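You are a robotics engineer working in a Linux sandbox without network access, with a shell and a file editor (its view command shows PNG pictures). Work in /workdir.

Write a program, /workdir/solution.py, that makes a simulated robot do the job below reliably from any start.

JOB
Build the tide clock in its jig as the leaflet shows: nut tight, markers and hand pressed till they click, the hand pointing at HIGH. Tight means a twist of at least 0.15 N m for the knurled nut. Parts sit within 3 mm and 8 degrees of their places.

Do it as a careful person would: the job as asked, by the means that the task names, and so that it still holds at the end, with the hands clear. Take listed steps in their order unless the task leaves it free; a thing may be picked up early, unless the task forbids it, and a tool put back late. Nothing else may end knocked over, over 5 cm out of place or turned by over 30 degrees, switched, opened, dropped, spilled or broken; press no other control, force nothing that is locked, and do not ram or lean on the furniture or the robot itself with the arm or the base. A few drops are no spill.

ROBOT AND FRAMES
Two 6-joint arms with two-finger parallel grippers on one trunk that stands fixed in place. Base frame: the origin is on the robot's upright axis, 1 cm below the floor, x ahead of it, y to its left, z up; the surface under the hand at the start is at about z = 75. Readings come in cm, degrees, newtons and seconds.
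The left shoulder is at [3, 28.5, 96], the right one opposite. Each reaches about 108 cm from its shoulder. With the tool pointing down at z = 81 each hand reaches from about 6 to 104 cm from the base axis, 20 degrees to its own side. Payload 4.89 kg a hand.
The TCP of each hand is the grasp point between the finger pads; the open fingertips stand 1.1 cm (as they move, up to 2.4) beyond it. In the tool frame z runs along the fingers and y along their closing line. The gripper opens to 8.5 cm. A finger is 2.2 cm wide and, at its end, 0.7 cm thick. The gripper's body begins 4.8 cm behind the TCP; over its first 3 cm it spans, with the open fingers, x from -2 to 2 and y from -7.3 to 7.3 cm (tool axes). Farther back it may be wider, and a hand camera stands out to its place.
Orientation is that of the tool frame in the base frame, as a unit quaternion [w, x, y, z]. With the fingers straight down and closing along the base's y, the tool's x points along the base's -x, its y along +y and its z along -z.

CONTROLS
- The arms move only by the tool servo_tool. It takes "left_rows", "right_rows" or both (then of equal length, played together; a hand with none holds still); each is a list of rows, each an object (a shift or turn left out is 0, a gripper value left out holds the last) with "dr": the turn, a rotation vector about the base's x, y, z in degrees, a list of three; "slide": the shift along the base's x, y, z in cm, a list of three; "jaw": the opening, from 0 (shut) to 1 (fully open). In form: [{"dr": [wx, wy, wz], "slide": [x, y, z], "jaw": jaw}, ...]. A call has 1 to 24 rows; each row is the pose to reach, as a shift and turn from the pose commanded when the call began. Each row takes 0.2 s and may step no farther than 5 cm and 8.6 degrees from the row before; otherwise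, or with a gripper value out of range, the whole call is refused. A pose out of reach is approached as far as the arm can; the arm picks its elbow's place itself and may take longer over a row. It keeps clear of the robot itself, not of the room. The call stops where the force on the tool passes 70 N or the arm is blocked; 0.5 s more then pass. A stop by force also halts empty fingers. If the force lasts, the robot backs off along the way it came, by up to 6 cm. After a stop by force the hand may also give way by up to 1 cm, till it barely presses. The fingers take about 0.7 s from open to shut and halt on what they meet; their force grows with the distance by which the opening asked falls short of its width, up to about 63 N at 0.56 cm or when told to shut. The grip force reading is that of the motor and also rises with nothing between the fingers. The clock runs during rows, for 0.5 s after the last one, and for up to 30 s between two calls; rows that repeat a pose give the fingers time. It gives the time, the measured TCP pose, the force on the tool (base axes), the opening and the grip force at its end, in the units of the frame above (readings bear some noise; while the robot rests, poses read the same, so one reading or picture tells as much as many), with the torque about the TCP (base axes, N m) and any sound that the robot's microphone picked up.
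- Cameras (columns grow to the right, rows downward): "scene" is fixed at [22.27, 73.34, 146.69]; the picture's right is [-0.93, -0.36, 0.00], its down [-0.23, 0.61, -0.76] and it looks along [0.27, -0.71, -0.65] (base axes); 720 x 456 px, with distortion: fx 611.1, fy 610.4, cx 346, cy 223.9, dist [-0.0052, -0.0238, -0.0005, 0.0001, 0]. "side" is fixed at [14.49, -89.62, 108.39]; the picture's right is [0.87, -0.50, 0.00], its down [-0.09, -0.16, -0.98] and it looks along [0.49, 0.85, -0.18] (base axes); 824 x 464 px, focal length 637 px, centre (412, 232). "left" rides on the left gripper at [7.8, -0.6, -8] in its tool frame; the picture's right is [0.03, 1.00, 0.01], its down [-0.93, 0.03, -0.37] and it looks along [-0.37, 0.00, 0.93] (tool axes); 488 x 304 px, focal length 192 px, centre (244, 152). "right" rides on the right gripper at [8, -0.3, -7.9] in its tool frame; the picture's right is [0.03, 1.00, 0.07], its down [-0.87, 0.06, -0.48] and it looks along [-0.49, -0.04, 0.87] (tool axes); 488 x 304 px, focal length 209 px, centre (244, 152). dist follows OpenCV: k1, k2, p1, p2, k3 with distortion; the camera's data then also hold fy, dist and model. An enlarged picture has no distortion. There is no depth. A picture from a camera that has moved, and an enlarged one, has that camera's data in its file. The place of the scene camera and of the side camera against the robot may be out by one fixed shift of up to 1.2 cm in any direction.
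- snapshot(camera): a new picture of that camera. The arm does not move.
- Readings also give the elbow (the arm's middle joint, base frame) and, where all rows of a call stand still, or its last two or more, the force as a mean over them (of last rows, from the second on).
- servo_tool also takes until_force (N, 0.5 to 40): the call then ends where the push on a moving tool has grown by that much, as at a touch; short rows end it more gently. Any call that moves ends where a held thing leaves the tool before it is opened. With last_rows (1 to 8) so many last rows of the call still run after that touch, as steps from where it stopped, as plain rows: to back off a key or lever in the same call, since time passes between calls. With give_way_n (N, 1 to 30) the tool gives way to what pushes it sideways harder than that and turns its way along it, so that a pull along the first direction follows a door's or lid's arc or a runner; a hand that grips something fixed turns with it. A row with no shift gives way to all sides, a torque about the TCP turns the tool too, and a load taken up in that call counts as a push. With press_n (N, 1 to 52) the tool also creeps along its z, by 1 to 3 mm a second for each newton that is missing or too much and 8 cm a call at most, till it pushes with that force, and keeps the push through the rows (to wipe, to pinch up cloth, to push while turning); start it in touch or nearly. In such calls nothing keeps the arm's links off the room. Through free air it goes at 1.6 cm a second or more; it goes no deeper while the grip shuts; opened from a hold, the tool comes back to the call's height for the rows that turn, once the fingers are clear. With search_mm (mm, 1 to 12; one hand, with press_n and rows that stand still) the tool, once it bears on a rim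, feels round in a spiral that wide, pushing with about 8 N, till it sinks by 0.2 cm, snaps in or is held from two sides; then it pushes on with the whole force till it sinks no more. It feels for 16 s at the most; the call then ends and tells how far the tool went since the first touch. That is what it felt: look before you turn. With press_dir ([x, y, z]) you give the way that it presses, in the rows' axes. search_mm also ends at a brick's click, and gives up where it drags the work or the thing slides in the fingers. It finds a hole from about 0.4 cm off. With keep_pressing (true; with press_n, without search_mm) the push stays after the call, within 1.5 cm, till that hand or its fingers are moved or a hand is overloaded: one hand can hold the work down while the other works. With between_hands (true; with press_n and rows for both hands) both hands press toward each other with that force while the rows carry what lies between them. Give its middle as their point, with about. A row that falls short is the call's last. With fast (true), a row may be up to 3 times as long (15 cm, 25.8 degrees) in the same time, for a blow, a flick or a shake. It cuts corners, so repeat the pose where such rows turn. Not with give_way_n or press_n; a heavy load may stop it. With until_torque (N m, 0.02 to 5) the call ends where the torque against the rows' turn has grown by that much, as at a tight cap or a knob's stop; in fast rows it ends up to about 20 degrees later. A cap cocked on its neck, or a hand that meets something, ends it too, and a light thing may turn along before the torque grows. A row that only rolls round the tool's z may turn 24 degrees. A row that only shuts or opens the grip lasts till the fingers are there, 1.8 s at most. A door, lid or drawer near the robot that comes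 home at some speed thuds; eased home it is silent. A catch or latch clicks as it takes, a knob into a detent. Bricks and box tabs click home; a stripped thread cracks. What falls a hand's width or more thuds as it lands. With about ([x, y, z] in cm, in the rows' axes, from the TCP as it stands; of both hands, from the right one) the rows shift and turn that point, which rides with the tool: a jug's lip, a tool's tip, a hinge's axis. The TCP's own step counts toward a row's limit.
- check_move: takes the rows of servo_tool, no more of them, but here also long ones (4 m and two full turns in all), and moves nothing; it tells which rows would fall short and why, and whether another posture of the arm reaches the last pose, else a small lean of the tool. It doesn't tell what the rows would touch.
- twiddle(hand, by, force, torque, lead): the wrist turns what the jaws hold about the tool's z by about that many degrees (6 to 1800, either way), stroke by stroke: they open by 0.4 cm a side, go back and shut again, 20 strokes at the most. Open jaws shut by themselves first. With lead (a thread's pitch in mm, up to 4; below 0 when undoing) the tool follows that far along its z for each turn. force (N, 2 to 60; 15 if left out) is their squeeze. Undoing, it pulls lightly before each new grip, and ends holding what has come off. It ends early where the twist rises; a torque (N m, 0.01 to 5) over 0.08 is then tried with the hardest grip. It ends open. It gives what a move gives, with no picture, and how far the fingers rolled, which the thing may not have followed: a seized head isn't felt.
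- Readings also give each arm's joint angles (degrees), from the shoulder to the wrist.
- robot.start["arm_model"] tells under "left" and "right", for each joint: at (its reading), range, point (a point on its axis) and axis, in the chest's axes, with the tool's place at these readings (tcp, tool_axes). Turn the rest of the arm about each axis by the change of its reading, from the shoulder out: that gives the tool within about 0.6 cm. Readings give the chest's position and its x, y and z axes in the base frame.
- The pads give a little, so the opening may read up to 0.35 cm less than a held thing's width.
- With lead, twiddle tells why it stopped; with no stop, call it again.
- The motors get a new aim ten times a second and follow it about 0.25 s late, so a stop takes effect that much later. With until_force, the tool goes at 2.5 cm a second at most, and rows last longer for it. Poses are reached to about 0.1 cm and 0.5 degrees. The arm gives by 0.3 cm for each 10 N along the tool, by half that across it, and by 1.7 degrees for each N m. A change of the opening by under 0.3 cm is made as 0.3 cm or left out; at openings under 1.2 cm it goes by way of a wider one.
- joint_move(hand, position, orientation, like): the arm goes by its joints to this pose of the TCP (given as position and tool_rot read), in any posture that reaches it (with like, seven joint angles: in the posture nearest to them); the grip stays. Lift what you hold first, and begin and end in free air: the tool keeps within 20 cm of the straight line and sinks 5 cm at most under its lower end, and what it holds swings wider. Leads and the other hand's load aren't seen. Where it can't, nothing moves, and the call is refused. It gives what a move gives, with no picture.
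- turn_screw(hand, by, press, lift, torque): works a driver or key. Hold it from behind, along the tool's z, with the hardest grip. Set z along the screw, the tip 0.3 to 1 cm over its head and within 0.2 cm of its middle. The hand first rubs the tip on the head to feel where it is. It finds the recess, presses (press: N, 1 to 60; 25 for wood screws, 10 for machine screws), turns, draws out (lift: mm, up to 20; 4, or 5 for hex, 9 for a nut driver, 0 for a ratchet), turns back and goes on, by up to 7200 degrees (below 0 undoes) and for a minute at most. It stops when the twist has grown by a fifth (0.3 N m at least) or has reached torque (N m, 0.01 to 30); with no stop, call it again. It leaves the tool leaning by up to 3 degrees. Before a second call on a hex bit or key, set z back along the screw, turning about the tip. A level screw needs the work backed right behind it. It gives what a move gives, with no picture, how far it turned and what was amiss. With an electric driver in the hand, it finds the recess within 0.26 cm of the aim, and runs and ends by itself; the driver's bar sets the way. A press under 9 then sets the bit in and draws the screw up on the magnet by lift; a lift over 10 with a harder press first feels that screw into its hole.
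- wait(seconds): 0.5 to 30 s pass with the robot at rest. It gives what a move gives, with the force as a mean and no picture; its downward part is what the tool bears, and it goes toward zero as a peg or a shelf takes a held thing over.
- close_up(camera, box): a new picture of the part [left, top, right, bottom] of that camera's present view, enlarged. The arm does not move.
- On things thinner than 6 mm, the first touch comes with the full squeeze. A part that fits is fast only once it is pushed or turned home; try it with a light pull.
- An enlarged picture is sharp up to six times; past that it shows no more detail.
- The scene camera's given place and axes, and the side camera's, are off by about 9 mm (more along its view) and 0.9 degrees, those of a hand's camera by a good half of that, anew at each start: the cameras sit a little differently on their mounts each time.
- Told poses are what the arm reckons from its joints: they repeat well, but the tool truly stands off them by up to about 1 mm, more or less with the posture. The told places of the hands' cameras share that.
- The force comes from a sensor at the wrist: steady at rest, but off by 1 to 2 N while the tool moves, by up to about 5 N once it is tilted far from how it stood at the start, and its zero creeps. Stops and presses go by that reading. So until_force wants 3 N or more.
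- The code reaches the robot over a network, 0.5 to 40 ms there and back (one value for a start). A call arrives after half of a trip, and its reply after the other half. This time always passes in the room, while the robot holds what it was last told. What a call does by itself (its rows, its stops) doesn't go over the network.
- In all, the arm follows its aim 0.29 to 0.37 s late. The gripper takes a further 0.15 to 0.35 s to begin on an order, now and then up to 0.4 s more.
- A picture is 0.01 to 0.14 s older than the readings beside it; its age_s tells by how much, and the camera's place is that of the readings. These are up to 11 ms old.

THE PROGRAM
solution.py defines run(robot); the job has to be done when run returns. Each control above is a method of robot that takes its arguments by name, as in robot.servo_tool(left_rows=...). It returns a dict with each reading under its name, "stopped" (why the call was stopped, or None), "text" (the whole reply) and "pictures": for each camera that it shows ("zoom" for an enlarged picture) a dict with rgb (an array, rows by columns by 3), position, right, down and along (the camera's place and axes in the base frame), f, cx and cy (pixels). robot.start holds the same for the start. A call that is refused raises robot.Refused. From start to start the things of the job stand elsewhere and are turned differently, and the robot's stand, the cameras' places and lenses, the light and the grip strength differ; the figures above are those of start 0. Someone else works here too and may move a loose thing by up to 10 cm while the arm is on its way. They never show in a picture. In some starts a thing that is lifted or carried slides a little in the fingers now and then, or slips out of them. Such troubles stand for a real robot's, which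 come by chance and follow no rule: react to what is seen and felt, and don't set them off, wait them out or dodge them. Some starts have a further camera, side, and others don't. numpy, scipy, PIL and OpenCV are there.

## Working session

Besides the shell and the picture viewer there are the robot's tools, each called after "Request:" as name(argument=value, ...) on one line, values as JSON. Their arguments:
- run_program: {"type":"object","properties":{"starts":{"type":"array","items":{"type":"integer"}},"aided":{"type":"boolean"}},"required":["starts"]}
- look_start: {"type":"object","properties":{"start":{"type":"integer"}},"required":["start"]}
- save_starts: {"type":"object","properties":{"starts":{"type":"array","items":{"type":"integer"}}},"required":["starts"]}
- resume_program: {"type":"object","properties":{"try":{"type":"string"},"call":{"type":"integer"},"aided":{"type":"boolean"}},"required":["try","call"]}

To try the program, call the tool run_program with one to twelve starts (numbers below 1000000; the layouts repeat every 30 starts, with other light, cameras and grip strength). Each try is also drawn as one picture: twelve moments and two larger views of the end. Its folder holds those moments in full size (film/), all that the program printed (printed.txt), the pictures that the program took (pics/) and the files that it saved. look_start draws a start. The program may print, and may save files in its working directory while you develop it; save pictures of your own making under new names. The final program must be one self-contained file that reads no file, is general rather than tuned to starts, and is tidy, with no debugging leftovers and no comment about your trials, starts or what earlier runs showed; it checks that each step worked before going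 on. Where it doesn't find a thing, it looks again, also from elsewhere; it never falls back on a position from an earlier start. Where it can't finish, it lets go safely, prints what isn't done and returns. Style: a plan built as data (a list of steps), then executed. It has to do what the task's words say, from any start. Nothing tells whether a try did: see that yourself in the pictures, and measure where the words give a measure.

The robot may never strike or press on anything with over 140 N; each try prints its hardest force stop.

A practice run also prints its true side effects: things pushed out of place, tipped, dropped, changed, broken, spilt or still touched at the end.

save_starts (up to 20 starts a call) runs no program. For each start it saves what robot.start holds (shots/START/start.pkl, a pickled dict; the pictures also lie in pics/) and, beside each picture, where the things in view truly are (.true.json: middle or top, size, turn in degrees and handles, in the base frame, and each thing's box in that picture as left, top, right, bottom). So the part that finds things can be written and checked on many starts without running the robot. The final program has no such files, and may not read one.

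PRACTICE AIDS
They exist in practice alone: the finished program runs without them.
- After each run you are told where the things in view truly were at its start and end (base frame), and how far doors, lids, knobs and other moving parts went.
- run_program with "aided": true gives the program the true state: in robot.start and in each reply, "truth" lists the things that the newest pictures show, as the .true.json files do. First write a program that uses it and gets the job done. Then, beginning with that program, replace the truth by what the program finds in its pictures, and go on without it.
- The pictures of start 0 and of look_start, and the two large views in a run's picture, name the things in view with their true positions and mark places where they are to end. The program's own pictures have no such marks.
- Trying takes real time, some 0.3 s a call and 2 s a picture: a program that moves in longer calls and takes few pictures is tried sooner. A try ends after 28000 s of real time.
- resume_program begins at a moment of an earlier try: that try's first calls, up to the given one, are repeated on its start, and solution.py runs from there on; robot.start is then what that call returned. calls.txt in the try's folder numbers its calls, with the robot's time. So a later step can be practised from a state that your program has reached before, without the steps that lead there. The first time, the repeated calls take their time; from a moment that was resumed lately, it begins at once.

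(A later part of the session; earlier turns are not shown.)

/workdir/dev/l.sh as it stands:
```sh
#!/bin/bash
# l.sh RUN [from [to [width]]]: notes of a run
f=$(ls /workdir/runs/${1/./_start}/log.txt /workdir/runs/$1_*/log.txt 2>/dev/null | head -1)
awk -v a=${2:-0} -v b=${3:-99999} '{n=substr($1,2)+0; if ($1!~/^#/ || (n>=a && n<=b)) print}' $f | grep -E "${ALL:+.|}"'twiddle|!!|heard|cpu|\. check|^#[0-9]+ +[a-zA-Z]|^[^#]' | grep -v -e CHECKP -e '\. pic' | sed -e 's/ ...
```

```bash
cd /workdir; cat dev/trace.py; cat dev/full.py; grep -c "stopped on its way" runs/0[23]*/log.txt | grep -v ":0"
```

```text
# ---- dev tracing
import pickle as _pk, io as _io, time as _time, traceback as _tb
np.set_printoptions(precision=2,suppress=True,linewidth=250)
_LOG=open('log.txt','w'); NCALL=[0]; VERB=[True]; _T=[0.0]
def note(*a):
    print(f'#{NCALL[0]}',*[f'{x:.3f}' if isinstance(x,(float,np.floating)) else x for x in a],file=_LOG,flush=True)
def where(e): return ' '.join(f.name for f in _tb.extract_tb(e.__traceback__)[1:])
class _Proxy:
    def __init__(s,r): s._r=r; s.start=r.start; s.Refused=r.Refused
    def __getattr__(s,n):
        f=getattr(s._r,n)
        def g(**k):
            dt=_time.process_time()-_T[0]
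            if dt>4: note('  . cpu',dt)
            NCALL[0]+=1
            try: r=f(**k)
            finally: _T[0]=_time.process_time()
            if n in('snapshot','close_up'): note('  . pic',k.get('camera'))
            if n=='check_move' and 'every row is in reach' not in r['text']: note('  . check',r['text'][:200].replace('\n',' '))
            return r
        return g
_call=Rig.call
def _tcall(self,control,**kw):
    r=_call(self,control,**kw)
    extra={k:v for k,v in r.items() if not k.startswith(('left_','right_','chest','left j','right j')) and k not in('text','pictures','truth','time_s') and v is not None}
    if extra.get('stopped'): extra={k:v for k,v in extra.items() if not k.startswith('stopped ')};extra['stopped']=extra['stopped'].replace('the force on the tool changed by as much as was asked','FORCE').split('; the commanded')[0]
    o={k:v for k,v in kw.items() if not k.endswith('_rows')}
    s=f"  . t{r['time_s']} {control if control!='servo_tool' else ''} {o or ''}"
    for a in self.arms:
        if a.side+'_rows' in kw or kw.get('hand')==a.side: s+=f" {a.side[0].upper()}{a.pose.p} F{a.force} T{a.torque} w{a.opening} g{r[a.side+'_grasp_force']}"
    if any(k not in('stopped','heard') for k in extra) and control=='servo_tool': s='!!'+s
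    note(s,extra or '')
    return r
Rig.call=_tcall
Arm.torque=property(lambda s:np.array(s.rig.state[s.side+"_ft_torque"],float))
Pose.__repr__=lambda s:f"<{s.p} "+(f"axis{heading(s.axis):.0f}" if 12<s.tilt<168 else f"yaw{s.yaw:.1f}")+f" tilt{s.tilt:.1f}>"
class _P(_pk.Pickler):
    def persistent_id(s,o):
        if isinstance(o,_Proxy): return 'robot'
        if isinstance(o,type) and globals().get(o.__name__) is o and o.__module__==Pose.__module__: return o.__name__
def checkpoint(bench,tag,**more):
    st=bench.rig.state; bench.rig.state=None
    with open(f'ck_{NCALL[0]}_{tag}.pkl','wb') as f: _P(f,protocol=1).dump(dict(bench=bench,n=NCALL[0],**more))
    bench.rig.state=st; note('CHECKPOINT',tag)
def restore(robot,blob):
    class U(_pk.Unpickler):
        def persistent_load(s,k): return robot if k=='robot' else globals()[k]
    d=U(_io.BytesIO(blob)).load(); d['bench'].rig.state=robot.start; NCALL[0]=d['n']
    return d
Part.seat=Part.clicks=None
_BLOB=None
def run(robot):
    robot=_Proxy(robot);k0=0
    try:
        if _BLOB:
            import base64;d=restore(robot,base64.b64decode(_BLOB));b,steps,k0=d['bench'],d['steps'],d.get('k',0)
        else:
            b=Bench(robot);steps=persist(b,Step('stock',take_stock));note(steps)
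        for k,step in enumerate(assembly(steps)):
            if k<k0: continue
            if k>=globals().get('_STOP',99): break
            checkpoint(b,str(k),steps=steps,k=k);note('STEP',step[0])
            persist(b,step)
        else: print('DONE');note('DONE')
    except Exception: note(_tb.format_exc()); print(_tb.format_exc()[-100:])
    stand_down(b)
runs/020_start32/log.txt:1
runs/029_start67/log.txt:1
runs/033_start67/log.txt:1
runs/039_start84/log.txt:1
runs/039_start88/log.txt:1
```

```bash
cd /workdir; grep -v "  \. check" runs/039_start88/log.txt | awk -F'[# ]' '$2>=680' | cut -c1-200 | head -150
```

```text
#680   . pic left
#682   . t1118.9   L[59.9  -0.2  84.48] F[ 0.3 -0.4 -0.5] T[ 0.08  0.05 -0.01] w8.53 g0.1 
#683   . pic left
#683 made out marker <[58.22 -0.41 73.92] axis-142 tilt90.0> 0.892 [-0.61  0.1 ]
#685   . t1123.3   L[58.44 -1.09 78.88] F[ 0.2  0.1 -0.5] T[-0.02  0.02  0.02] w3.48 g0.0 
#685 take aqua marker <[58.22 -0.41 73.92] axis-142 tilt90.0> left <[58.48 -1.1  75.94] yaw128.4 tilt180.0> -2.180 3.463 False
#686   . pic left
#686 stands aqua marker [0.02 0.01 0.  ] 1.000
#687   . t1126.7  {'until_force': 4} L[58.47 -1.11 75.92] F[ 0.7 -0.1 -0.7] T[0.02 0.11 0.02] w3.48 g0.1 
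#688   . t1128.1   L[58.48 -1.11 75.92] F[ 0.7 -0.2 -0.3] T[0.03 0.12 0.01] w2.36 g59.7 
#688 gripped 2.360 1.709
#689   . t1130.3   L[58.45 -1.09 79.11] F[ 0.4  0.3 -1.1] T[-0.03  0.05 -0.02] w2.36 g59.7 
#691   . t1137.2   L[44.96 25.1  86.1 ] F[ 0.1 -0.4 -0.8] T[0.07 0.03 0.  ] w2.36 g59.9 
#692   . t1140.5   L[38.15 38.16 78.41] F[-0.3 -0.3 -0.3] T[ 0.04 -0.01  0.04] w2.36 g59.7 
#692 lay down aqua marker <[38.75 37.62 73.92] axis60 tilt89.8>
#693   . t1143.7  {'until_force': 4} L[38.28 38.21 75.91] F[-0.1  0.3 -0.4] T[-0.03  0.    0.  ] w2.36 g60.1 {'stopped': 'stopped in row 13 (left hand): FORCE'}
#694   . t1144.7   L[38.28 38.2  75.91] F[-0.1  0.3 -0.8] T[-0.02  0.    0.01] w2.36 g58.9 
#695   . t1146.3   L[38.19 38.17 75.91] F[ 0.1  0.  -0.6] T[ 0.01  0.05 -0.01] w3.25 g0.1 
#696   . t1148.2   L[38.19 38.16 79.15] F[ 0.2 -0.3 -0.8] T[ 0.04  0.05 -0.01] w3.25 g0.0 
#698   . t1153.3   L[39.55 36.46 83.4 ] F[ 0.3  0.3 -1. ] T[-0.03  0.05 -0.01] w8.48 g0.0 
#699   . t1155.2   L[39.88 36.11 84.38] F[ 0.5 -0.1 -1.1] T[0.01 0.07 0.01] w8.48 g0.1 
#700   . pic left
#702   . t1159.4   L[40.4  39.87 84.37] F[ 0.1 -0.1 -1. ] T[0.03 0.01 0.03] w8.48 g0.2 
#703   . pic left
#703 made out marker <[37.85 38.04 73.95] axis60 tilt90.0> 0.974 [-0.63  0.1 ]
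#706   . t1162.4   L[38.84 39.89 78.46] F[ 0.8 -2.8 -1.3] T[ 0.06  0.15 -0.24] w2.81 g0.0 
#706 take aqua marker <[37.85 38.04 73.95] axis60 tilt90.0> left <[38.92 39.89 75.45] axis-120 tilt128.0> 6.773 2.809 True
#707   . pic left
#707 stands aqua marker [-0.01  0.03  0.  ] 1.000
#708   . t1165.9  {'until_force': 4} L[38.86 39.89 75.44] F[ 1.2 -3.  -1. ] T[ 0.14  0.15 -0.29] w2.81 g0.0 
#709   . t1167.3   L[38.87 39.91 75.47] F[ 1.2 -3.   0.4] T[ 0.11  0.17 -0.28] w1.68 g21.8 
#709 gripped 1.680 1.709
#710   . t1169.6   L[38.88 39.9  78.62] F[ 0.9 -3.1 -1.9] T[ 0.05  0.18 -0.27] w1.68 g21.4 
#712   . t1174.8   L[51.4  16.03 85.36] F[ 1.1 -1.7 -1.1] T[0.14 0.07 0.02] w1.68 g21.0 
#713   . t1175.8   L[51.35 16.01 82.37] F[ 1.  -1.1 -1.1] T[ 0.06  0.08 -0.03] w1.68 g21.8 
#713 bring aqua marker <[51.41 16.   79.21] axis-46 tilt141.8>
#714   . pic left
#714 regauge aqua marker [-0.03 -0.03 -0.02] 0.979 0.857
#714    seat [-0.   -0.02  0.  ] 0.526
#715   . t1177.9   L[51.41 16.01 81.02] F[ 1.1 -1.5 -1.1] T[0.12 0.08 0.02] w1.68 g21.6 
#716   . t1179.4   L[51.4  16.04 80.51] F[ 1.3 -1.5 -1. ] T[0.14 0.12 0.01] w1.68 g22.4 
#717   . t1181.0   L[51.4  16.04 79.78] F[ 1.5 -2.  -1.2] T[0.12 0.07 0.03] w1.68 g21.9 
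#718   . t1182.1   L[51.4  16.03 79.7 ] F[ 1.2 -1.9  2. ] T[0.14 0.07 0.03] w1.68 g22.1 
#718 felt [0. 0. 0.] [0. 0. 0.] 0.522 0.424 [-0.1 -0.4  3. ]
#719   . t1183.1   L[51.4  16.03 79.71] F[ 1.6 -1.9 -0.6] T[0.13 0.08 0.  ] w1.68 g22.1 
#720   . t1184.3   L[51.4  16.03 79.71] F[ 1.5 -1.9 -0.9] T[0.16 0.1  0.01] w2.56 g0.0 
#721   . t1186.2   L[51.38 16.03 82.94] F[ 1.4 -2.2 -2.2] T[0.13 0.04 0.01] w2.56 g0.1 
#723   . t1188.1   L[52.54 14.94 83.14] F[ 0.  -0.1 -0.7] T[ 0.05  0.03 -0.01] w0.0 g47.6 
#724   . t1191.5  {'until_force': 4} L[52.51 14.95 80.97] F[ 0.8 -0.5  0.7] T[0.1  0.13 0.02] w0.0 g50.0 {'stopped': 'stopped in row 14 (left hand): FORCE'}
#724 proud 0.073
#725   . t1192.5   L[52.53 14.94 80.94] F[ 0.3 -0.1  6.5] T[0.12 0.15 0.02] w0.0 g49.5 
#726   . t1193.6   L[52.53 14.9  80.92] F[-0.2  0.8 14.1] T[0.15 0.11 0.03] w0.0 g49.6 
#727   . t1194.6   L[52.5  14.95 80.85] F[-3.8  1.4 20.3] T[0.09 0.17 0.03] w0.0 g49.6 {'heard': 'snap'}
#728   . t1195.6   L[52.5  14.94 80.88] F[-0.1 -0.7  0.8] T[0.07 0.05 0.01] w0.0 g49.6 
#728 pressed -0.017
#729   . t1196.7   L[52.49 14.95 83.82] F[ 0.2  0.1 -1.1] T[0.   0.05 0.  ] w0.0 g47.7 
#729 CHECKPOINT 17
#729 STEP press the hand on, pointing at HIGH
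#739 !!  . t1200.6   L[ 30.14 -25.53  84.44] F[-0.2 -1.5 -0.9] T[ 0.21 -0.01  0.  ] w8.53 g0.1 {'stopped': 'stopped in row 14 (left hand): the arm was blocked (arm near the other arm)', 'stops so far'
#739 SETBACK press the hand on, pointing at HIGH Setback('the left arm was stopped on its way') fit_hand set_in bring fetch seek examine close_views from_two_sides look hover
#740 !!  . t1201.4   L[ 30.27 -25.38  84.45] F[ 0.3  0.1 -0.8] T[0.   0.04 0.01] w8.53 g0.0 {'stops so far': 1}
#741 !!  . t1203.3   L[ 30.28 -25.35  88.44] F[ 0.6 -0.5 -1. ] T[ 0.11  0.1  -0.01] w8.53 g0.2 {'stops so far': 1}
#755 !!  . t1205.6   L[ 28.65 -26.9   84.69] F[ 0.3 -0.5 -0.3] T[ 0.06  0.04 -0.01] w8.53 g0.1 {'stops so far': 1}
#756   . pic left
#770 !!  . t1209.8   L[ 32.62 -28.41  83.99] F[ 0.1  0.3 -0.8] T[-0.02  0.03  0.01] w8.53 g0.2 {'stops so far': 1}
#771   . pic left
#771 made out hand <[ 29.07 -26.7   73.13] yaw-72.9 tilt0.0> 1.000 [ 1.07 -0.32]
#774 !!  . t1213.4   L[ 29.05 -26.73  78.91] F[ 0.7 -0.4 -0.3] T[0.09 0.1  0.02] w2.52 g0.1 {'stops so far': 1}
#774 take hand <[ 29.07 -26.7   73.13] yaw-72.9 tilt0.0> left <[ 29.07 -26.7   75.9 ] yaw107.1 tilt180.0> 19.047 2.508 True
#775   . pic left
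#775 stands hand [0.02 0.02 0.  ] 1.000
#776 !!  . t1216.9  {'until_force': 4} L[ 29.08 -26.71  75.93] F[ 0.1 -0.1 -0.4] T[0.02 0.02 0.01] w2.48 g0.1 {'stops so far': 1}
#777 !!  . t1218.1   L[ 29.08 -26.71  75.94] F[ 0.3 -0.2 -0.2] T[0.02 0.04 0.02] w1.4 g27.4 {'stops so far': 1}
#777 gripped 1.400 1.408
#778 !!  . t1220.4   L[ 29.1  -26.7   79.11] F[ 0.2 -0.5 -0.6] T[ 0.11  0.04 -0.01] w1.4 g27.3 {'stops so far': 1}
#780 !!  . t1223.5   L[46.42 11.55 84.15] F[-0.1 -0.4 -0.4] T[0.07 0.01 0.  ] w1.4 g27.6 {'stops so far': 1}
#780 bring hand <[46.44 11.51 81.47] yaw179.4 tilt180.0>
#781   . pic left
#781 regauge hand [ 0.04 -0.05  0.03] 1.005 1.000
#781    seat [-0.   -0.01 -0.  ] 0.103
#782 !!  . t1225.7   L[46.54 11.55 82.95] F[ 0.  -0.3 -0.9] T[ 0.04  0.02 -0.01] w1.4 g28.0 {'stops so far': 1}
#783 !!  . t1227.1   L[46.46 11.5  82.34] F[ 0.1 -0.4 -0.4] T[0.09 0.04 0.02] w1.4 g27.3 {'stops so far': 1}
#784 !!  . t1228.8   L[46.44 11.51 81.62] F[ 0.5  0.6 -1. ] T[0.06 0.1  0.  ] w1.4 g27.0 {'stops so far': 1}
#785 !!  . t1230.0   L[46.46 11.49 81.29] F[ 0.5 -0.1 -0.6] T[ 0.04  0.08 -0.01] w1.4 g26.9 {'stops so far': 1}
#786 !!  . t1231.0   L[46.47 11.49 81.26] F[ 0.6 -0.1  1.5] T[0.05 0.06 0.  ] w1.4 g27.3 {'stops so far': 1}
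#786 felt [0. 0. 0.] [0. 0. 0.] -0.230 -0.250 [0.5 0.3 1.9]
#787 !!  . t1232.1   L[46.46 11.49 81.26] F[-0.1 -0.2  1.6] T[ 0.06 -0.01  0.  ] w1.4 g27.1 {'stops so far': 1}
#788 !!  . t1233.3   L[46.46 11.49 81.25] F[ 0.5 -0.4 -0.7] T[ 0.09  0.07 -0.01] w2.28 g0.1 {'stops so far': 1}
#789 !!  . t1235.2   L[46.45 11.49 84.39] F[ 0.3 -0.2 -0.8] T[ 0.03  0.03 -0.01] w2.28 g0.0 {'stops so far': 1}
#791 !!  . t1237.1   L[50.36 11.27 88.32] F[ 0.1  0.  -0.6] T[ 0.    0.03 -0.01] w8.53 g0.2 {'stops so far': 1}
#792   . pic left
#792 hand <[ 0.   -0.05  0.  ] yaw0.2 tilt0.0> 1.000
#794 !!  . t1240.5   L[46.38 11.46 84.01] F[ 0.2 -0.2 -0.1] T[ 0.03  0.06 -0.03] w2.6 g0.1 {'stops so far': 1}
#795 !!  . t1243.7   L[46.43 11.46 81.2 ] F[-0.3  0.  -0.2] T[0.02 0.   0.  ] w2.6 g0.0 {'stops so far': 1}
#796 !!  . t1245.2   L[46.43 11.46 81.2 ] F[ 0.1 -0.3 -0.2] T[0.05 0.05 0.  ] w1.4 g59.5 {'stops so far': 1}
#797   . pic left
#797 hand <[0.01 0.1  0.  ] yaw0.2 tilt0.0> 0.950
#798 !!  . t1246.3   L[46.4  11.49 81.08] F[-0.8  0.8  5.1] T[ 0.02  0.08 -0.01] w1.4 g59.6 {'heard': 'snap', 'stops so far': 1}
#799 !!  . t1247.3   L[46.4  11.49 81.08] F[ 0.2 -0.3 -0.1] T[ 0.06  0.02 -0.02] w1.4 g59.7 {'stops so far': 1}
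#800 !!  . t1248.6   L[46.4  11.49 81.08] F[ 0.2  0.  -0.4] T[0.03 0.06 0.  ] w2.64 g0.1 {'stops so far': 1}
#801 !!  . t1250.2   L[46.38 11.5  84.09] F[-0.1 -0.6 -1. ] T[0.12 0.   0.  ] w2.64 g0.0 {'stops so far': 1}
#801 CHECKPOINT 18
#801 STEP check that the clock lies in the jig
#803 !!  . t1251.3   L[46.4  11.49 84.18] F[ 0.1 -0.4 -1.3] T[0.09 0.02 0.  ] w0.0 g44.1 {'stops so far': 1}
#804 !!  . t1254.6  {'until_force': 4} L[46.37 11.54 81.95] F[ 0.8 -0.6  0.1] T[0.08 0.06 0.  ] w0.0 g49.4 {'stopped': 'stopped in row 14 (left hand): FORCE', 'stops so far': 1}
#804 hub top -0.090
#805 !!  . t1255.6   L[46.41 11.51 84.92] F[ 0.2  0.1 -0.9] T[-0.01  0.03  0.  ] w0.0 g43.4 {'stops so far': 1}
#805 CHECKPOINT 19
#805 STEP check the finished clock
#807 !!  . t1257.2   L[45.76 17.13 93.33] F[-0.1 -1.  -1. ] T[ 0.1  -0.01 -0.01] w8.53 g0.0 {'stops so far': 1}
#808   . pic left
#808 hand <[ 0.   -0.04  0.  ] yaw0.0 tilt0.0> 1.000
#808 DONE
#810 !!  . t1261.2   L[ 40.02  69.98 114.01] F[ 0.6 -0.4 -0.4] T[ 0.05  0.09 -0.01] w8.53 g0.0 {'stops so far': 1}
```

```bash
cd /workdir; dev/l.sh 039.84 455 530 220
```

```text
#455 . t724.8 R[55.44 4.61 82.11] F[-3.2 -2.9 17.3] T[-0.06 0.19 0. ] w0.0 g53.0 {'heard': 'snap'}
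#456 pressed -0.106
#457 STEP press the aqua marker in at 4 o'clock
#463 made out marker <[ 78.23 -16.62 75.39] axis170 tilt90.0> 0.970 [-0.47 0.11]
#465 take aqua marker <[ 78.23 -16.62 75.39] axis170 tilt90.0> right <[ 77.9 -17.28 77.41] yaw-99.6 tilt180.0> -3.382 3.371 False
#466 stands aqua marker [0. 0. 0.] 0.000
#466 SETBACK press the aqua marker in at 4 o'clock Setback('the aqua marker is no longer where it was') fit_marker set_in bring fetch take
#475 headstand 0.000 <[ 77.66 -16.53 75.93] yaw180.0 tilt180.0> 0.000
#475 made out marker <[ 77.66 -16.53 74.77] yaw0.0 tilt0.0> 0.000 [-0.58 0.05]
#478 stands marker [ 0.01 -0.01 0. ] 1.000
#478 stands marker [ 0. -0. 0.] 1.000
#484 made out marker <[ 70.69 -13.64 75.44] axis107 tilt90.0> 0.982 [-0.47 0.11]
#487 take aqua marker <[ 70.69 -13.64 75.44] axis107 tilt90.0> right <[ 70.55 -13.18 77.14] yaw106.7 tilt180.0> 41.233 2.743 True
#488 stands aqua marker [0. 0.04 0. ] 1.000
#489 SETBACK press the aqua marker in at 4 o'clock Setback('the fingers met something beside the aqua marker') fit_marker set_in bring fetch take
#497 made out marker <[ 70.69 -13.65 75.39] axis106 tilt90.0> 0.972 [-0.47 0.11]
#500 take aqua marker <[ 70.69 -13.65 75.39] axis106 tilt90.0> right <[ 70.55 -13.18 77.09] yaw106.4 tilt180.0> 73.877 2.743 True
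#501 stands aqua marker [0.02 0.02 0. ] 1.000
#502 SETBACK press the aqua marker in at 4 o'clock Setback('the fingers met something beside the aqua marker') fit_marker set_in bring fetch take
#510 made out marker <[ 70.7 -13.65 75.42] axis106 tilt90.0> 0.982 [-0.47 0.11]
#513 take aqua marker <[ 70.7 -13.65 75.42] axis106 tilt90.0> right <[ 70.9 -14.36 77.22] axis106 tilt150.0> 26.808 2.743 True
#514 stands aqua marker [-0.02 0.06 0. ] 1.000
#516 gripped 1.630 1.643
#519 lay down aqua marker <[ 37.47 -11.37 75.48] axis90 tilt86.1>
#529 made out marker <[ 38.15 -11.33 75.38] axis89 tilt90.0> 0.894 [-0.46 0.12]
```

```bash
cd /workdir; python - <<'E'
import glob,re
for f in sorted(glob.glob('runs/0[23]*/log.txt')):
    if int(f[5:8])<25: continue
    L=[l for l in open(f) if '  . ' not in l]
    for i,l in enumerate(L):
        m=re.match(r'#(\d+) take (.*?) <(.*?)> (left|right) <(.*?)> (\S+) (\S+) (\S+)',l)
        if m and m[2]!='movement' and (float(m[6])>28 or m[4]=='left'):
            nxt=next((k for k in L[i+1:] if re.search('SETBACK|bring|lay down',k)),'')
            print(f[5:-8],m[1],m[2],m[3],m[4],m[6],m[8],'->',' '.join(nxt.split()[1:3]) if 'SETBACK' not in nxt else nxt.split('Setback')[-1][:40])
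E
```

```text
025_start43 382 white marker [ 56.76 -33.38  74.58] axis172 tilt90.0 left 73.254 True -> bring white
025_start43 406 aqua marker [ 50.89 -19.3   75.46] yaw0.0 tilt0.0 left 10.760 True -> bring aqua
025_start43 431 aqua marker [ 54.92 -24.04  75.46] yaw0.0 tilt0.0 left 11.035 True -> bring aqua
025_start43 461 aqua marker [ 66.23 -11.73  74.65] axis97 tilt90.0 left 2.152 True -> lay down
025_start43 480 aqua marker [51.8  26.57 74.76] axis90 tilt90.0 left 5.217 True -> bring aqua
025_start43 508 aqua marker [44.2  -6.11 74.76] axis100 tilt90.0 left -1.954 True -> lay down
025_start43 526 aqua marker [51.87 26.64 74.76] axis90 tilt90.0 left 8.004 True -> bring aqua
025_start43 549 green marker [ 46.41 -18.84  75.46] yaw0.0 tilt0.0 left 10.029 True -> bring green
025_start43 568 green marker [ 51.33 -15.02  75.46] yaw0.0 tilt0.0 left 11.135 True -> bring green
025_start43 587 green marker [ 51.77 -10.74  75.46] yaw0.0 tilt0.0 left 9.798 True -> bring green
025_start43 617 green marker [ 53.23 -28.99  74.74] axis-102 tilt90.0 left -2.614 True -> lay down
025_start43 637 green marker [52.59 26.36 74.8 ] axis60 tilt90.0 left 5.877 True -> bring green
025_start43 665 hand [ 42.44 -24.9   74.21] yaw-108.3 tilt4.3 left 22.466 True -> bring hand
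025_start44 330 white marker [ 38.87 -12.26  74.71] axis-83 tilt90.0 left 73.550 True -> bring white
025_start44 354 green marker [55.13 -7.18 75.45] yaw0.0 tilt0.0 left 10.632 True -> bring green
025_start44 381 green marker [ 60.26 -10.76  75.45] yaw0.0 tilt0.0 left 10.705 True -> bring green
025_start44 415 green marker [ 76.08 -20.66  74.75] axis169 tilt90.0 left 8.258 True -> bring green
025_start44 447 green marker [ 71.54 -14.94  74.68] axis172 tilt90.0 left 13.173 True -> bring green
025_start44 471 aqua marker [ 51.32 -12.15  75.45] yaw0.0 tilt0.0 left 10.296 True -> bring aqua
025_start44 501 aqua marker [69.44 -6.74 74.75] axis59 tilt90.0 left -0.943 True -> lay down
025_start44 521 aqua marker [41.82 26.51 74.69] axis60 tilt90.0 left 13.849 True -> bring aqua
025_start44 552 aqua marker [55.55 -2.25 74.74] axis9 tilt90.0 left 0.099 False -> lay down
025_start44 571 aqua marker [40.4  26.65 74.73] axis90 tilt90.0 left 7.761 True -> bring aqua
025_start44 603 aqua marker [ 63.48 -26.99  74.69] axis50 tilt90.0 left 11.677 True -> bring aqua
025_start44 645 hand [ 44.07 -14.89  74.31] yaw-4.7 tilt0.0 left 18.295 True -> bring hand
025_start52 317 brown marker [ 43.92 -35.15  75.96] axis-168 tilt90.0 left -1.179 True -> lay down
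025_start52 336 brown marker [42.5  20.17 75.65] axis-120 tilt90.0 left 6.474 True -> bring brown
025_start52 368 white marker [ 35.65 -47.54  75.68] axis99 tilt90.0 left 6.729 True -> bring white
025_start52 390 green marker [ 48.31 -37.34  76.46] yaw0.0 tilt0.0 left 8.276 True -> bring green
025_start52 415 green marker [ 64.84 -35.1   75.66] axis138 tilt90.0 left 18.908 True -> bring green
025_start52 444 green marker [ 54.87 -22.67  75.85] yaw0.0 tilt0.0 left 6.051 True -> bring green
025_start52 474 green marker [ 65.36 -48.    75.7 ] axis146 tilt90.0 right 71.098 True -> bring green
025_start52 602 hand [ 31.58 -37.56  74.67] yaw83.0 tilt0.0 right 36.708 True -> bring hand
025_start55 634 hand [ 29.9  -17.2   74.28] yaw82.5 tilt0.0 right 32.645 True -> bring hand
025_start58 459 green marker [ 58.76 -25.69  73.98] axis176 tilt90.0 left 69.341 True -> bring green
025_start58 488 green marker [ 63.16 -13.18  73.94] axis145 tilt90.0 left 13.823 True -> bring green
025_start58 522 green marker [48.19 -2.41 74.68] yaw-0.0 tilt0.0 left 9.549 True -> bring green
025_start58 541 aqua marker [48.62 -6.78 74.66] yaw0.0 tilt0.0 left 10.286 True -> bring aqua
025_start58 565 aqua marker [57.88  4.71 74.24] axis-37 tilt119.0 left -1.861 False -> lay down
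025_start58 584 aqua marker [44.84 41.5  73.87] axis23 tilt90.0 left 11.001 True -> bring aqua
025_start58 612 aqua marker [ 70.31 -18.06  73.92] axis-73 tilt90.0 left 1.261 True -> lay down
025_start58 632 aqua marker [38.33 37.77 73.93] axis90 tilt90.0 left 7.647 True -> bring aqua
025_start58 660 aqua marker [58.26 -0.38 73.96] axis-142 tilt90.0 left -1.907 False -> lay down
025_start58 681 aqua marker [39.79 37.26 73.97] axis60 tilt90.0 left 7.391 True -> bring aqua
025_start58 807 hand [ 29.12 -26.65  73.08] yaw-73.1 tilt0.0 left 20.920 True -> bring hand
025_start59 654 green marker [64.96 -4.82 74.04] axis-175 tilt90.0 right 29.679 True -> bring green
029_start60 403 green marker [ 64.75 -29.42  75.75] axis177 tilt90.0 left 74.482 True -> bring green
029_start60 432 green marker [ 51.33 -21.05  76.21] axis22 tilt90.0 left 5.593 True -> bring green
029_start60 459 green marker [68.96 -3.77 75.78] axis-17 tilt90.0 left -0.598 False -> lay down
029_start60 480 green marker [45.19 25.45 75.84] axis-120 tilt90.0 left 10.651 True -> bring green
029_start60 502 aqua marker [ 63.59 -19.06  76.5 ] yaw0.0 tilt0.0 left 11.039 True -> ('the aqua marker is no longer where it 
029_start60 508 aqua marker [ 67.24 -24.03  76.5 ] yaw0.0 tilt0.0 left 11.019 True -> ('the aqua marker is no longer where it 
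029_start60 514 aqua marker [ 69.44 -11.44  76.5 ] yaw0.0 tilt0.0 left 10.912 True -> bring aqua
029_start60 533 aqua marker [60.67 -9.9  76.5 ] yaw0.0 tilt0.0 left 11.188 True -> bring aqua
029_start60 565 aqua marker [ 63.37 -18.84  76.54] yaw0.0 tilt0.0 left 9.235 True -> bring aqua
029_start60 590 aqua marker [ 66.88 -23.9   76.57] yaw0.0 tilt0.0 left 9.756 True -> bring aqua
029_start60 614 hand [51.5  -4.26 75.  ] yaw-170.9 tilt0.0 left 28.858 True -> bring hand
029_start62 625 green marker [ 63.38 -23.55  74.41] axis-168 tilt90.0 left 70.924 True -> bring green
029_start62 654 hand [ 41.42 -15.79  73.83] yaw56.7 tilt0.0 left 20.512 True -> bring hand
029_start70 632 hand [ 40.49 -22.76  73.87] yaw93.5 tilt0.0 right 28.047 True -> bring hand
030_start64 308 washer [ 57.77 -15.78  74.26] yaw0.0 tilt0.0 right 28.448 True -> ('the washer was not gripped') fit_washe
033_start45 353 white marker [ 48.21 -18.53  74.52] axis41 tilt90.0 right 28.824 False -> lay down
033_start45 1075 hand [ 49.16 -17.23  75.  ] yaw-2.8 tilt180.0 right 45.374 True -> ('the fingers met something beside the h
033_start45 1099 hand [ 49.21 -17.21  74.97] yaw-2.0 tilt180.0 right 41.043 True -> ('the fingers met something beside the h
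033_start64 661 green marker [ 58.85 -31.46  75.38] axis-44 tilt90.0 right 28.547 True -> lay down
033_start64 783 hand [ 56.94 -29.39  75.87] axis101 tilt90.0 right 29.250 True -> ('the hand was not gripped') fit_hand se
033_start67 1094 hand [55.84  1.71 78.11] yaw-8.4 tilt0.0 right 29.404 True -> bring hand
035_start70 208 nut [ 52.37 -17.14  74.89] yaw-0.0 tilt0.0 right 37.084 True -> ('dropped') fit_nut bring _hover2

035_start70 275 nut [56.63 -4.91 74.45] yaw0.0 tilt0.0 right 36.203 True -> bring nut
035_start70 489 white marker [ 40.46 -28.17  74.87] axis-121 tilt90.0 left 0.592 True -> lay down
035_start70 510 white marker [49.47 26.53 74.88] axis60 tilt90.0 left 10.134 True -> bring white
035_start70 535 aqua marker [ 54.96 -10.63  76.03] yaw0.0 tilt0.0 left 10.174 True -> bring aqua
035_start70 562 aqua marker [ 60.42 -14.17  76.18] yaw0.0 tilt0.0 left 10.106 True -> bring aqua
035_start70 588 aqua marker [ 61.26 -18.59  75.66] yaw0.0 tilt0.0 left 8.641 True -> bring aqua
035_start70 621 aqua marker [ 57.62 -34.7   75.4 ] axis91 tilt90.0 left 10.460 True -> bring aqua
035_start70 646 green marker [ 55.8  -15.05  75.66] yaw0.0 tilt0.0 left 9.851 True -> ('dropped') fit_marker set_in bring _hov
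035_start70 665 green marker [54.41  9.84 79.09] yaw0.0 tilt0.0 left 4.897 True -> bring green
035_start70 698 green marker [59.58 -9.75 76.  ] yaw0.0 tilt0.0 left 9.483 True -> bring green
035_start70 735 green marker [ 79.06 -21.04  75.02] axis-70 tilt90.0 right 57.963 True -> lay down
036_start71 436 green marker [ 67.59 -10.29  75.79] axis-126 tilt90.0 left 74.994 True -> bring green
036_start71 460 aqua marker [ 56.69 -10.17  76.54] yaw0.0 tilt0.0 left 9.772 True -> bring aqua
036_start71 494 aqua marker [ 74.68 -13.61  75.86] axis-174 tilt90.0 left 9.551 True -> bring aqua
036_start71 525 aqua marker [67.81  4.77 75.91] axis87 tilt90.0 left 0.940 True -> lay down
036_start71 544 aqua marker [35.17 19.36 75.83] axis90 tilt90.0 left 9.249 True -> bring aqua
036_start71 574 aqua marker [44.75  3.09 75.84] axis-32 tilt90.0 left 11.945 True -> bring aqua
036_start71 605 hand [ 47.43 -16.    75.35] yaw65.1 tilt0.0 left 20.313 True -> bring hand
036_start73 399 white marker [ 56.8  -33.49  74.66] axis172 tilt90.0 left 74.363 True -> bring white
036_start73 423 aqua marker [ 50.98 -19.43  75.46] yaw0.0 tilt0.0 left 10.847 True -> bring aqua
036_start73 450 aqua marker [ 54.99 -24.22  75.46] yaw0.0 tilt0.0 left 10.872 True -> bring aqua
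036_start73 482 aqua marker [ 66.2  -11.73  74.76] axis97 tilt90.0 left 3.131 True -> lay down
036_start73 502 aqua marker [52.39 25.96 74.71] axis-149 tilt90.0 left 13.333 True -> bring aqua
036_start73 532 aqua marker [43.96 -6.14 74.72] axis100 tilt90.0 left 1.307 True -> lay down
036_start73 552 aqua marker [52.06 26.52 74.69] axis-150 tilt90.0 left 16.079 True -> bring aqua
036_start73 577 green marker [ 46.49 -18.94  75.46] yaw0.0 tilt0.0 left 10.424 True -> bring green
036_start73 603 green marker [ 51.45 -15.14  75.46] yaw0.0 tilt0.0 left 11.102 True -> bring green
036_start73 629 green marker [ 51.93 -10.85  75.46] yaw0.0 tilt0.0 left 9.769 True -> bring green
036_start73 660 green marker [ 53.21 -28.98  74.76] axis-102 tilt90.0 left -0.372 True -> lay down
036_start73 679 green marker [52.26 26.57 74.73] axis-60 tilt90.0 left 12.493 True -> bring green
036_start73 711 hand [ 42.41 -24.95  74.16] yaw-109.0 tilt0.0 left 24.478 True -> bring hand
036_start74 328 white marker [ 38.75 -12.22  74.65] axis-82 tilt90.0 left 71.137 True -> bring white
036_start74 352 green marker [55.07 -7.05 75.37] yaw0.0 tilt0.0 left 10.558 True -> bring green
036_start74 378 green marker [ 60.24 -10.64  75.37] yaw0.0 tilt0.0 left 10.741 True -> bring green
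036_start74 411 green marker [ 71.48 -14.99  74.74] axis172 tilt90.0 left 6.480 True -> ('the green marker is no longer where it
036_start74 433 green marker [ 74.62 -10.9   74.67] axis180 tilt90.0 left 7.115 True -> bring green
036_start74 465 green marker [ 76.01 -20.72  74.8 ] axis169 tilt90.0 left 6.975 True -> bring green
036_start74 489 aqua marker [ 51.25 -12.06  75.37] yaw0.0 tilt0.0 left 10.536 True -> bring aqua
036_start74 522 aqua marker [ 63.44 -27.04  74.77] axis50 tilt90.0 left 7.841 True -> bring aqua
036_start74 551 aqua marker [69.38 -6.79 74.68] axis59 tilt90.0 left -1.675 True -> lay down
036_start74 571 aqua marker [41.98 26.43 74.7 ] axis60 tilt90.0 left 10.757 True -> bring aqua
036_start74 600 aqua marker [55.48 -2.29 74.72] axis9 tilt90.0 left 0.792 False -> lay down
036_start74 619 aqua marker [42.27 26.61 74.72] axis90 tilt90.0 left 9.724 True -> bring aqua
036_start74 649 hand [ 44.08 -14.86  74.27] yaw-4.9 tilt0.0 left 17.342 True -> bring hand
036_start77 701 hand [ 49.4  -15.91  73.67] yaw119.8 tilt0.0 right 28.356 True -> bring hand
036_start78 419 green marker [ 66.73 -22.08  74.52] axis-148 tilt90.0 left 67.819 True -> bring green
036_start78 450 green marker [ 61.75 -10.69  75.22] yaw0.0 tilt0.0 left 12.103 True -> bring green
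036_start78 477 aqua marker [ 66.27 -11.15  75.29] yaw0.0 tilt0.0 left 10.559 True -> bring aqua
036_start78 509 aqua marker [ 73.44 -22.9   74.61] axis-148 tilt90.0 left 9.907 True -> bring aqua
036_start78 540 aqua marker [45.96 13.21 74.56] axis14 tilt90.0 left -3.039 True -> lay down
036_start78 560 aqua marker [43.5  18.83 74.52] axis30 tilt90.0 left 12.381 True -> bring aqua
036_start78 589 aqua marker [68.67  2.41 74.54] axis-137 tilt90.0 left 5.905 False -> lay down
036_start78 608 aqua marker [43.31 18.75 74.48] axis-90 tilt90.0 left 9.246 True -> bring aqua
036_start78 640 hand [ 52.98 -12.19  73.72] yaw-168.0 tilt0.0 left 26.501 True -> bring hand
036_start78 671 hand [61.79 13.51 79.51] axis-99 tilt90.0 left -5.410 False -> lay down
036_start78 690 hand [43.31 18.87 74.36] axis-92 tilt90.0 left 24.710 True -> bring hand
036_start78 744 hand [61.53 14.07 79.42] yaw5.9 tilt0.0 left 14.824 True -> bring hand
036_start78 836 hand [61.77 13.68 78.79] yaw6.0 tilt0.0 left 17.198 True -> bring hand
036_start78 902 hand [61.71 13.67 78.87] yaw6.1 tilt0.0 left 16.670 True -> bring hand
036_start78 987 hand [61.67 13.69 78.86] yaw5.7 tilt0.0 left 16.734 True -> bring hand
036_start78 1070 hand [61.7  13.69 78.82] yaw5.6 tilt0.0 left 17.020 True -> bring hand
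036_start79 208 nut [ 29.44 -27.59  74.87] yaw0.0 tilt0.0 left 63.407 True -> bring nut
036_start79 245 blue marker [ 42.72 -17.04  75.94] yaw0.0 tilt0.0 left 8.764 True -> bring blue
036_start79 278 white marker [ 59.89 -36.78  75.26] axis176 tilt90.0 left 7.324 True -> ('the white marker was not gripped') fit
036_start79 309 white marker [ 54.44 -45.8   75.24] axis-29 tilt90.0 right 80.530 True -> lay down
036_start80 401 green marker [ 56.93 -14.18  73.7 ] axis-166 tilt58.6 right 31.561 False -> ('the fingers met something beside the g
036_start82 322 brown marker [ 43.97 -35.21  75.95] axis-169 tilt90.0 left -1.584 True -> lay down
036_start82 340 brown marker [42.2  19.9  75.64] axis-118 tilt90.0 left 5.541 True -> bring brown
036_start82 396 white marker [ 35.65 -47.62  75.72] axis100 tilt90.0 left 5.574 True -> bring white
036_start82 421 green marker [ 48.36 -37.39  76.43] yaw0.0 tilt0.0 left 8.305 True -> bring green
036_start82 454 green marker [ 54.87 -22.34  75.86] yaw-0.0 tilt0.0 left 5.800 True -> bring green
036_start82 492 green marker [ 65.4  -48.01  75.62] axis147 tilt90.0 right 67.946 True -> bring green
036_start82 689 hand [ 31.69 -37.62  74.52] yaw83.1 tilt0.0 right 38.996 True -> bring hand
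039_start78 416 green marker [ 66.72 -22.07  74.48] axis-149 tilt90.0 left 69.789 True -> bring green
039_start78 448 green marker [ 79.55 -11.48  74.51] axis-178 tilt90.0 left 13.367 True -> bring green
039_start78 474 aqua marker [ 66.27 -11.15  75.25] yaw0.0 tilt0.0 left 10.525 True -> bring aqua
039_start78 507 aqua marker [ 73.43 -22.93  74.56] axis-147 tilt90.0 left 12.038 True -> bring aqua
039_start78 538 aqua marker [68.69  2.41 74.58] axis-137 tilt90.0 left 3.328 False -> lay down
039_start78 557 aqua marker [43.12 22.76 74.5 ] axis-90 tilt90.0 left 9.249 True -> bring aqua
039_start78 588 aqua marker [45.95 13.2  74.59] axis14 tilt90.0 left -2.619 True -> lay down
039_start78 607 aqua marker [43.39 18.69 74.54] axis-89 tilt90.0 left 9.118 True -> bring aqua
039_start78 638 hand [ 52.87 -12.17  73.96] yaw-167.8 tilt0.0 left 21.760 True -> bring hand
039_start84 487 aqua marker [ 70.69 -13.64  75.44] axis107 tilt90.0 right 41.233 True -> ('the fingers met something beside the a
039_start84 500 aqua marker [ 70.69 -13.65  75.39] axis106 tilt90.0 right 73.877 True -> ('the fingers met something beside the a
039_start84 667 green marker [ 66.49 -14.96  75.41] axis-21 tilt90.0 right 53.636 True -> bring green
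039_start85 626 hand [ 29.98 -17.13  74.31] yaw82.7 tilt0.0 right 31.763 True -> bring hand
039_start88 483 green marker [ 58.75 -25.67  73.94] axis176 tilt90.0 left 68.400 True -> bring green
039_start88 514 green marker [ 63.11 -13.2   73.88] axis145 tilt90.0 left 15.971 True -> bring green
039_start88 537 aqua marker [48.58 -6.83 74.66] yaw0.0 tilt0.0 left 10.267 True -> bring aqua
039_start88 568 aqua marker [57.85  4.77 74.31] axis-39 tilt119.1 left -1.100 False -> ('the aqua marker was not gripped') fit_
039_start88 582 aqua marker [57.81  4.49 74.43] axis-26 tilt137.9 left -2.663 False -> lay down
039_start88 605 aqua marker [44.39 41.83 73.91] axis45 tilt90.0 left 8.816 True -> bring aqua
039_start88 635 aqua marker [ 70.27 -18.11  73.95] axis-73 tilt90.0 left -0.483 True -> lay down
039_start88 655 aqua marker [37.84 37.59 73.93] axis90 tilt90.0 left 6.508 True -> bring aqua
039_start88 685 aqua marker [58.22 -0.41 73.92] axis-142 tilt90.0 left -2.180 False -> lay down
039_start88 706 aqua marker [37.85 38.04 73.95] axis60 tilt90.0 left 6.773 True -> bring aqua
039_start88 774 hand [ 29.07 -26.7   73.13] yaw-72.9 tilt0.0 left 19.047 True -> bring hand
039_start90 507 green marker [ 64.79 -29.36  75.78] axis177 tilt90.0 left 69.711 True -> bring green
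039_start90 540 green marker [ 52.22 -22.77  76.21] axis23 tilt90.0 left 8.229 True -> bring green
039_start90 565 aqua marker [60.75 -9.77 76.39] yaw0.0 tilt0.0 left 11.058 True -> bring aqua
039_start90 590 aqua marker [ 63.69 -18.99  76.39] yaw0.0 tilt0.0 left 11.296 True -> bring aqua
039_start90 615 aqua marker [ 67.37 -23.98  76.39] yaw0.0 tilt0.0 left 9.879 True -> bring aqua
039_start90 642 aqua marker [ 69.58 -11.31  76.39] yaw0.0 tilt0.0 left 11.068 True -> bring aqua
039_start90 674 hand [51.61 -4.19 75.06] yaw-171.1 tilt0.0 left 26.206 True -> bring hand
039_start92 481 aqua marker [63.12  4.43 74.43] axis-142 tilt90.0 right 34.513 True -> lay down
039_start92 617 green marker [ 63.33 -23.62  74.42] axis-168 tilt90.0 left 70.488 True -> bring green
039_start92 646 hand [ 41.42 -15.66  73.97] yaw56.5 tilt0.0 left 18.490 True -> bring hand
```

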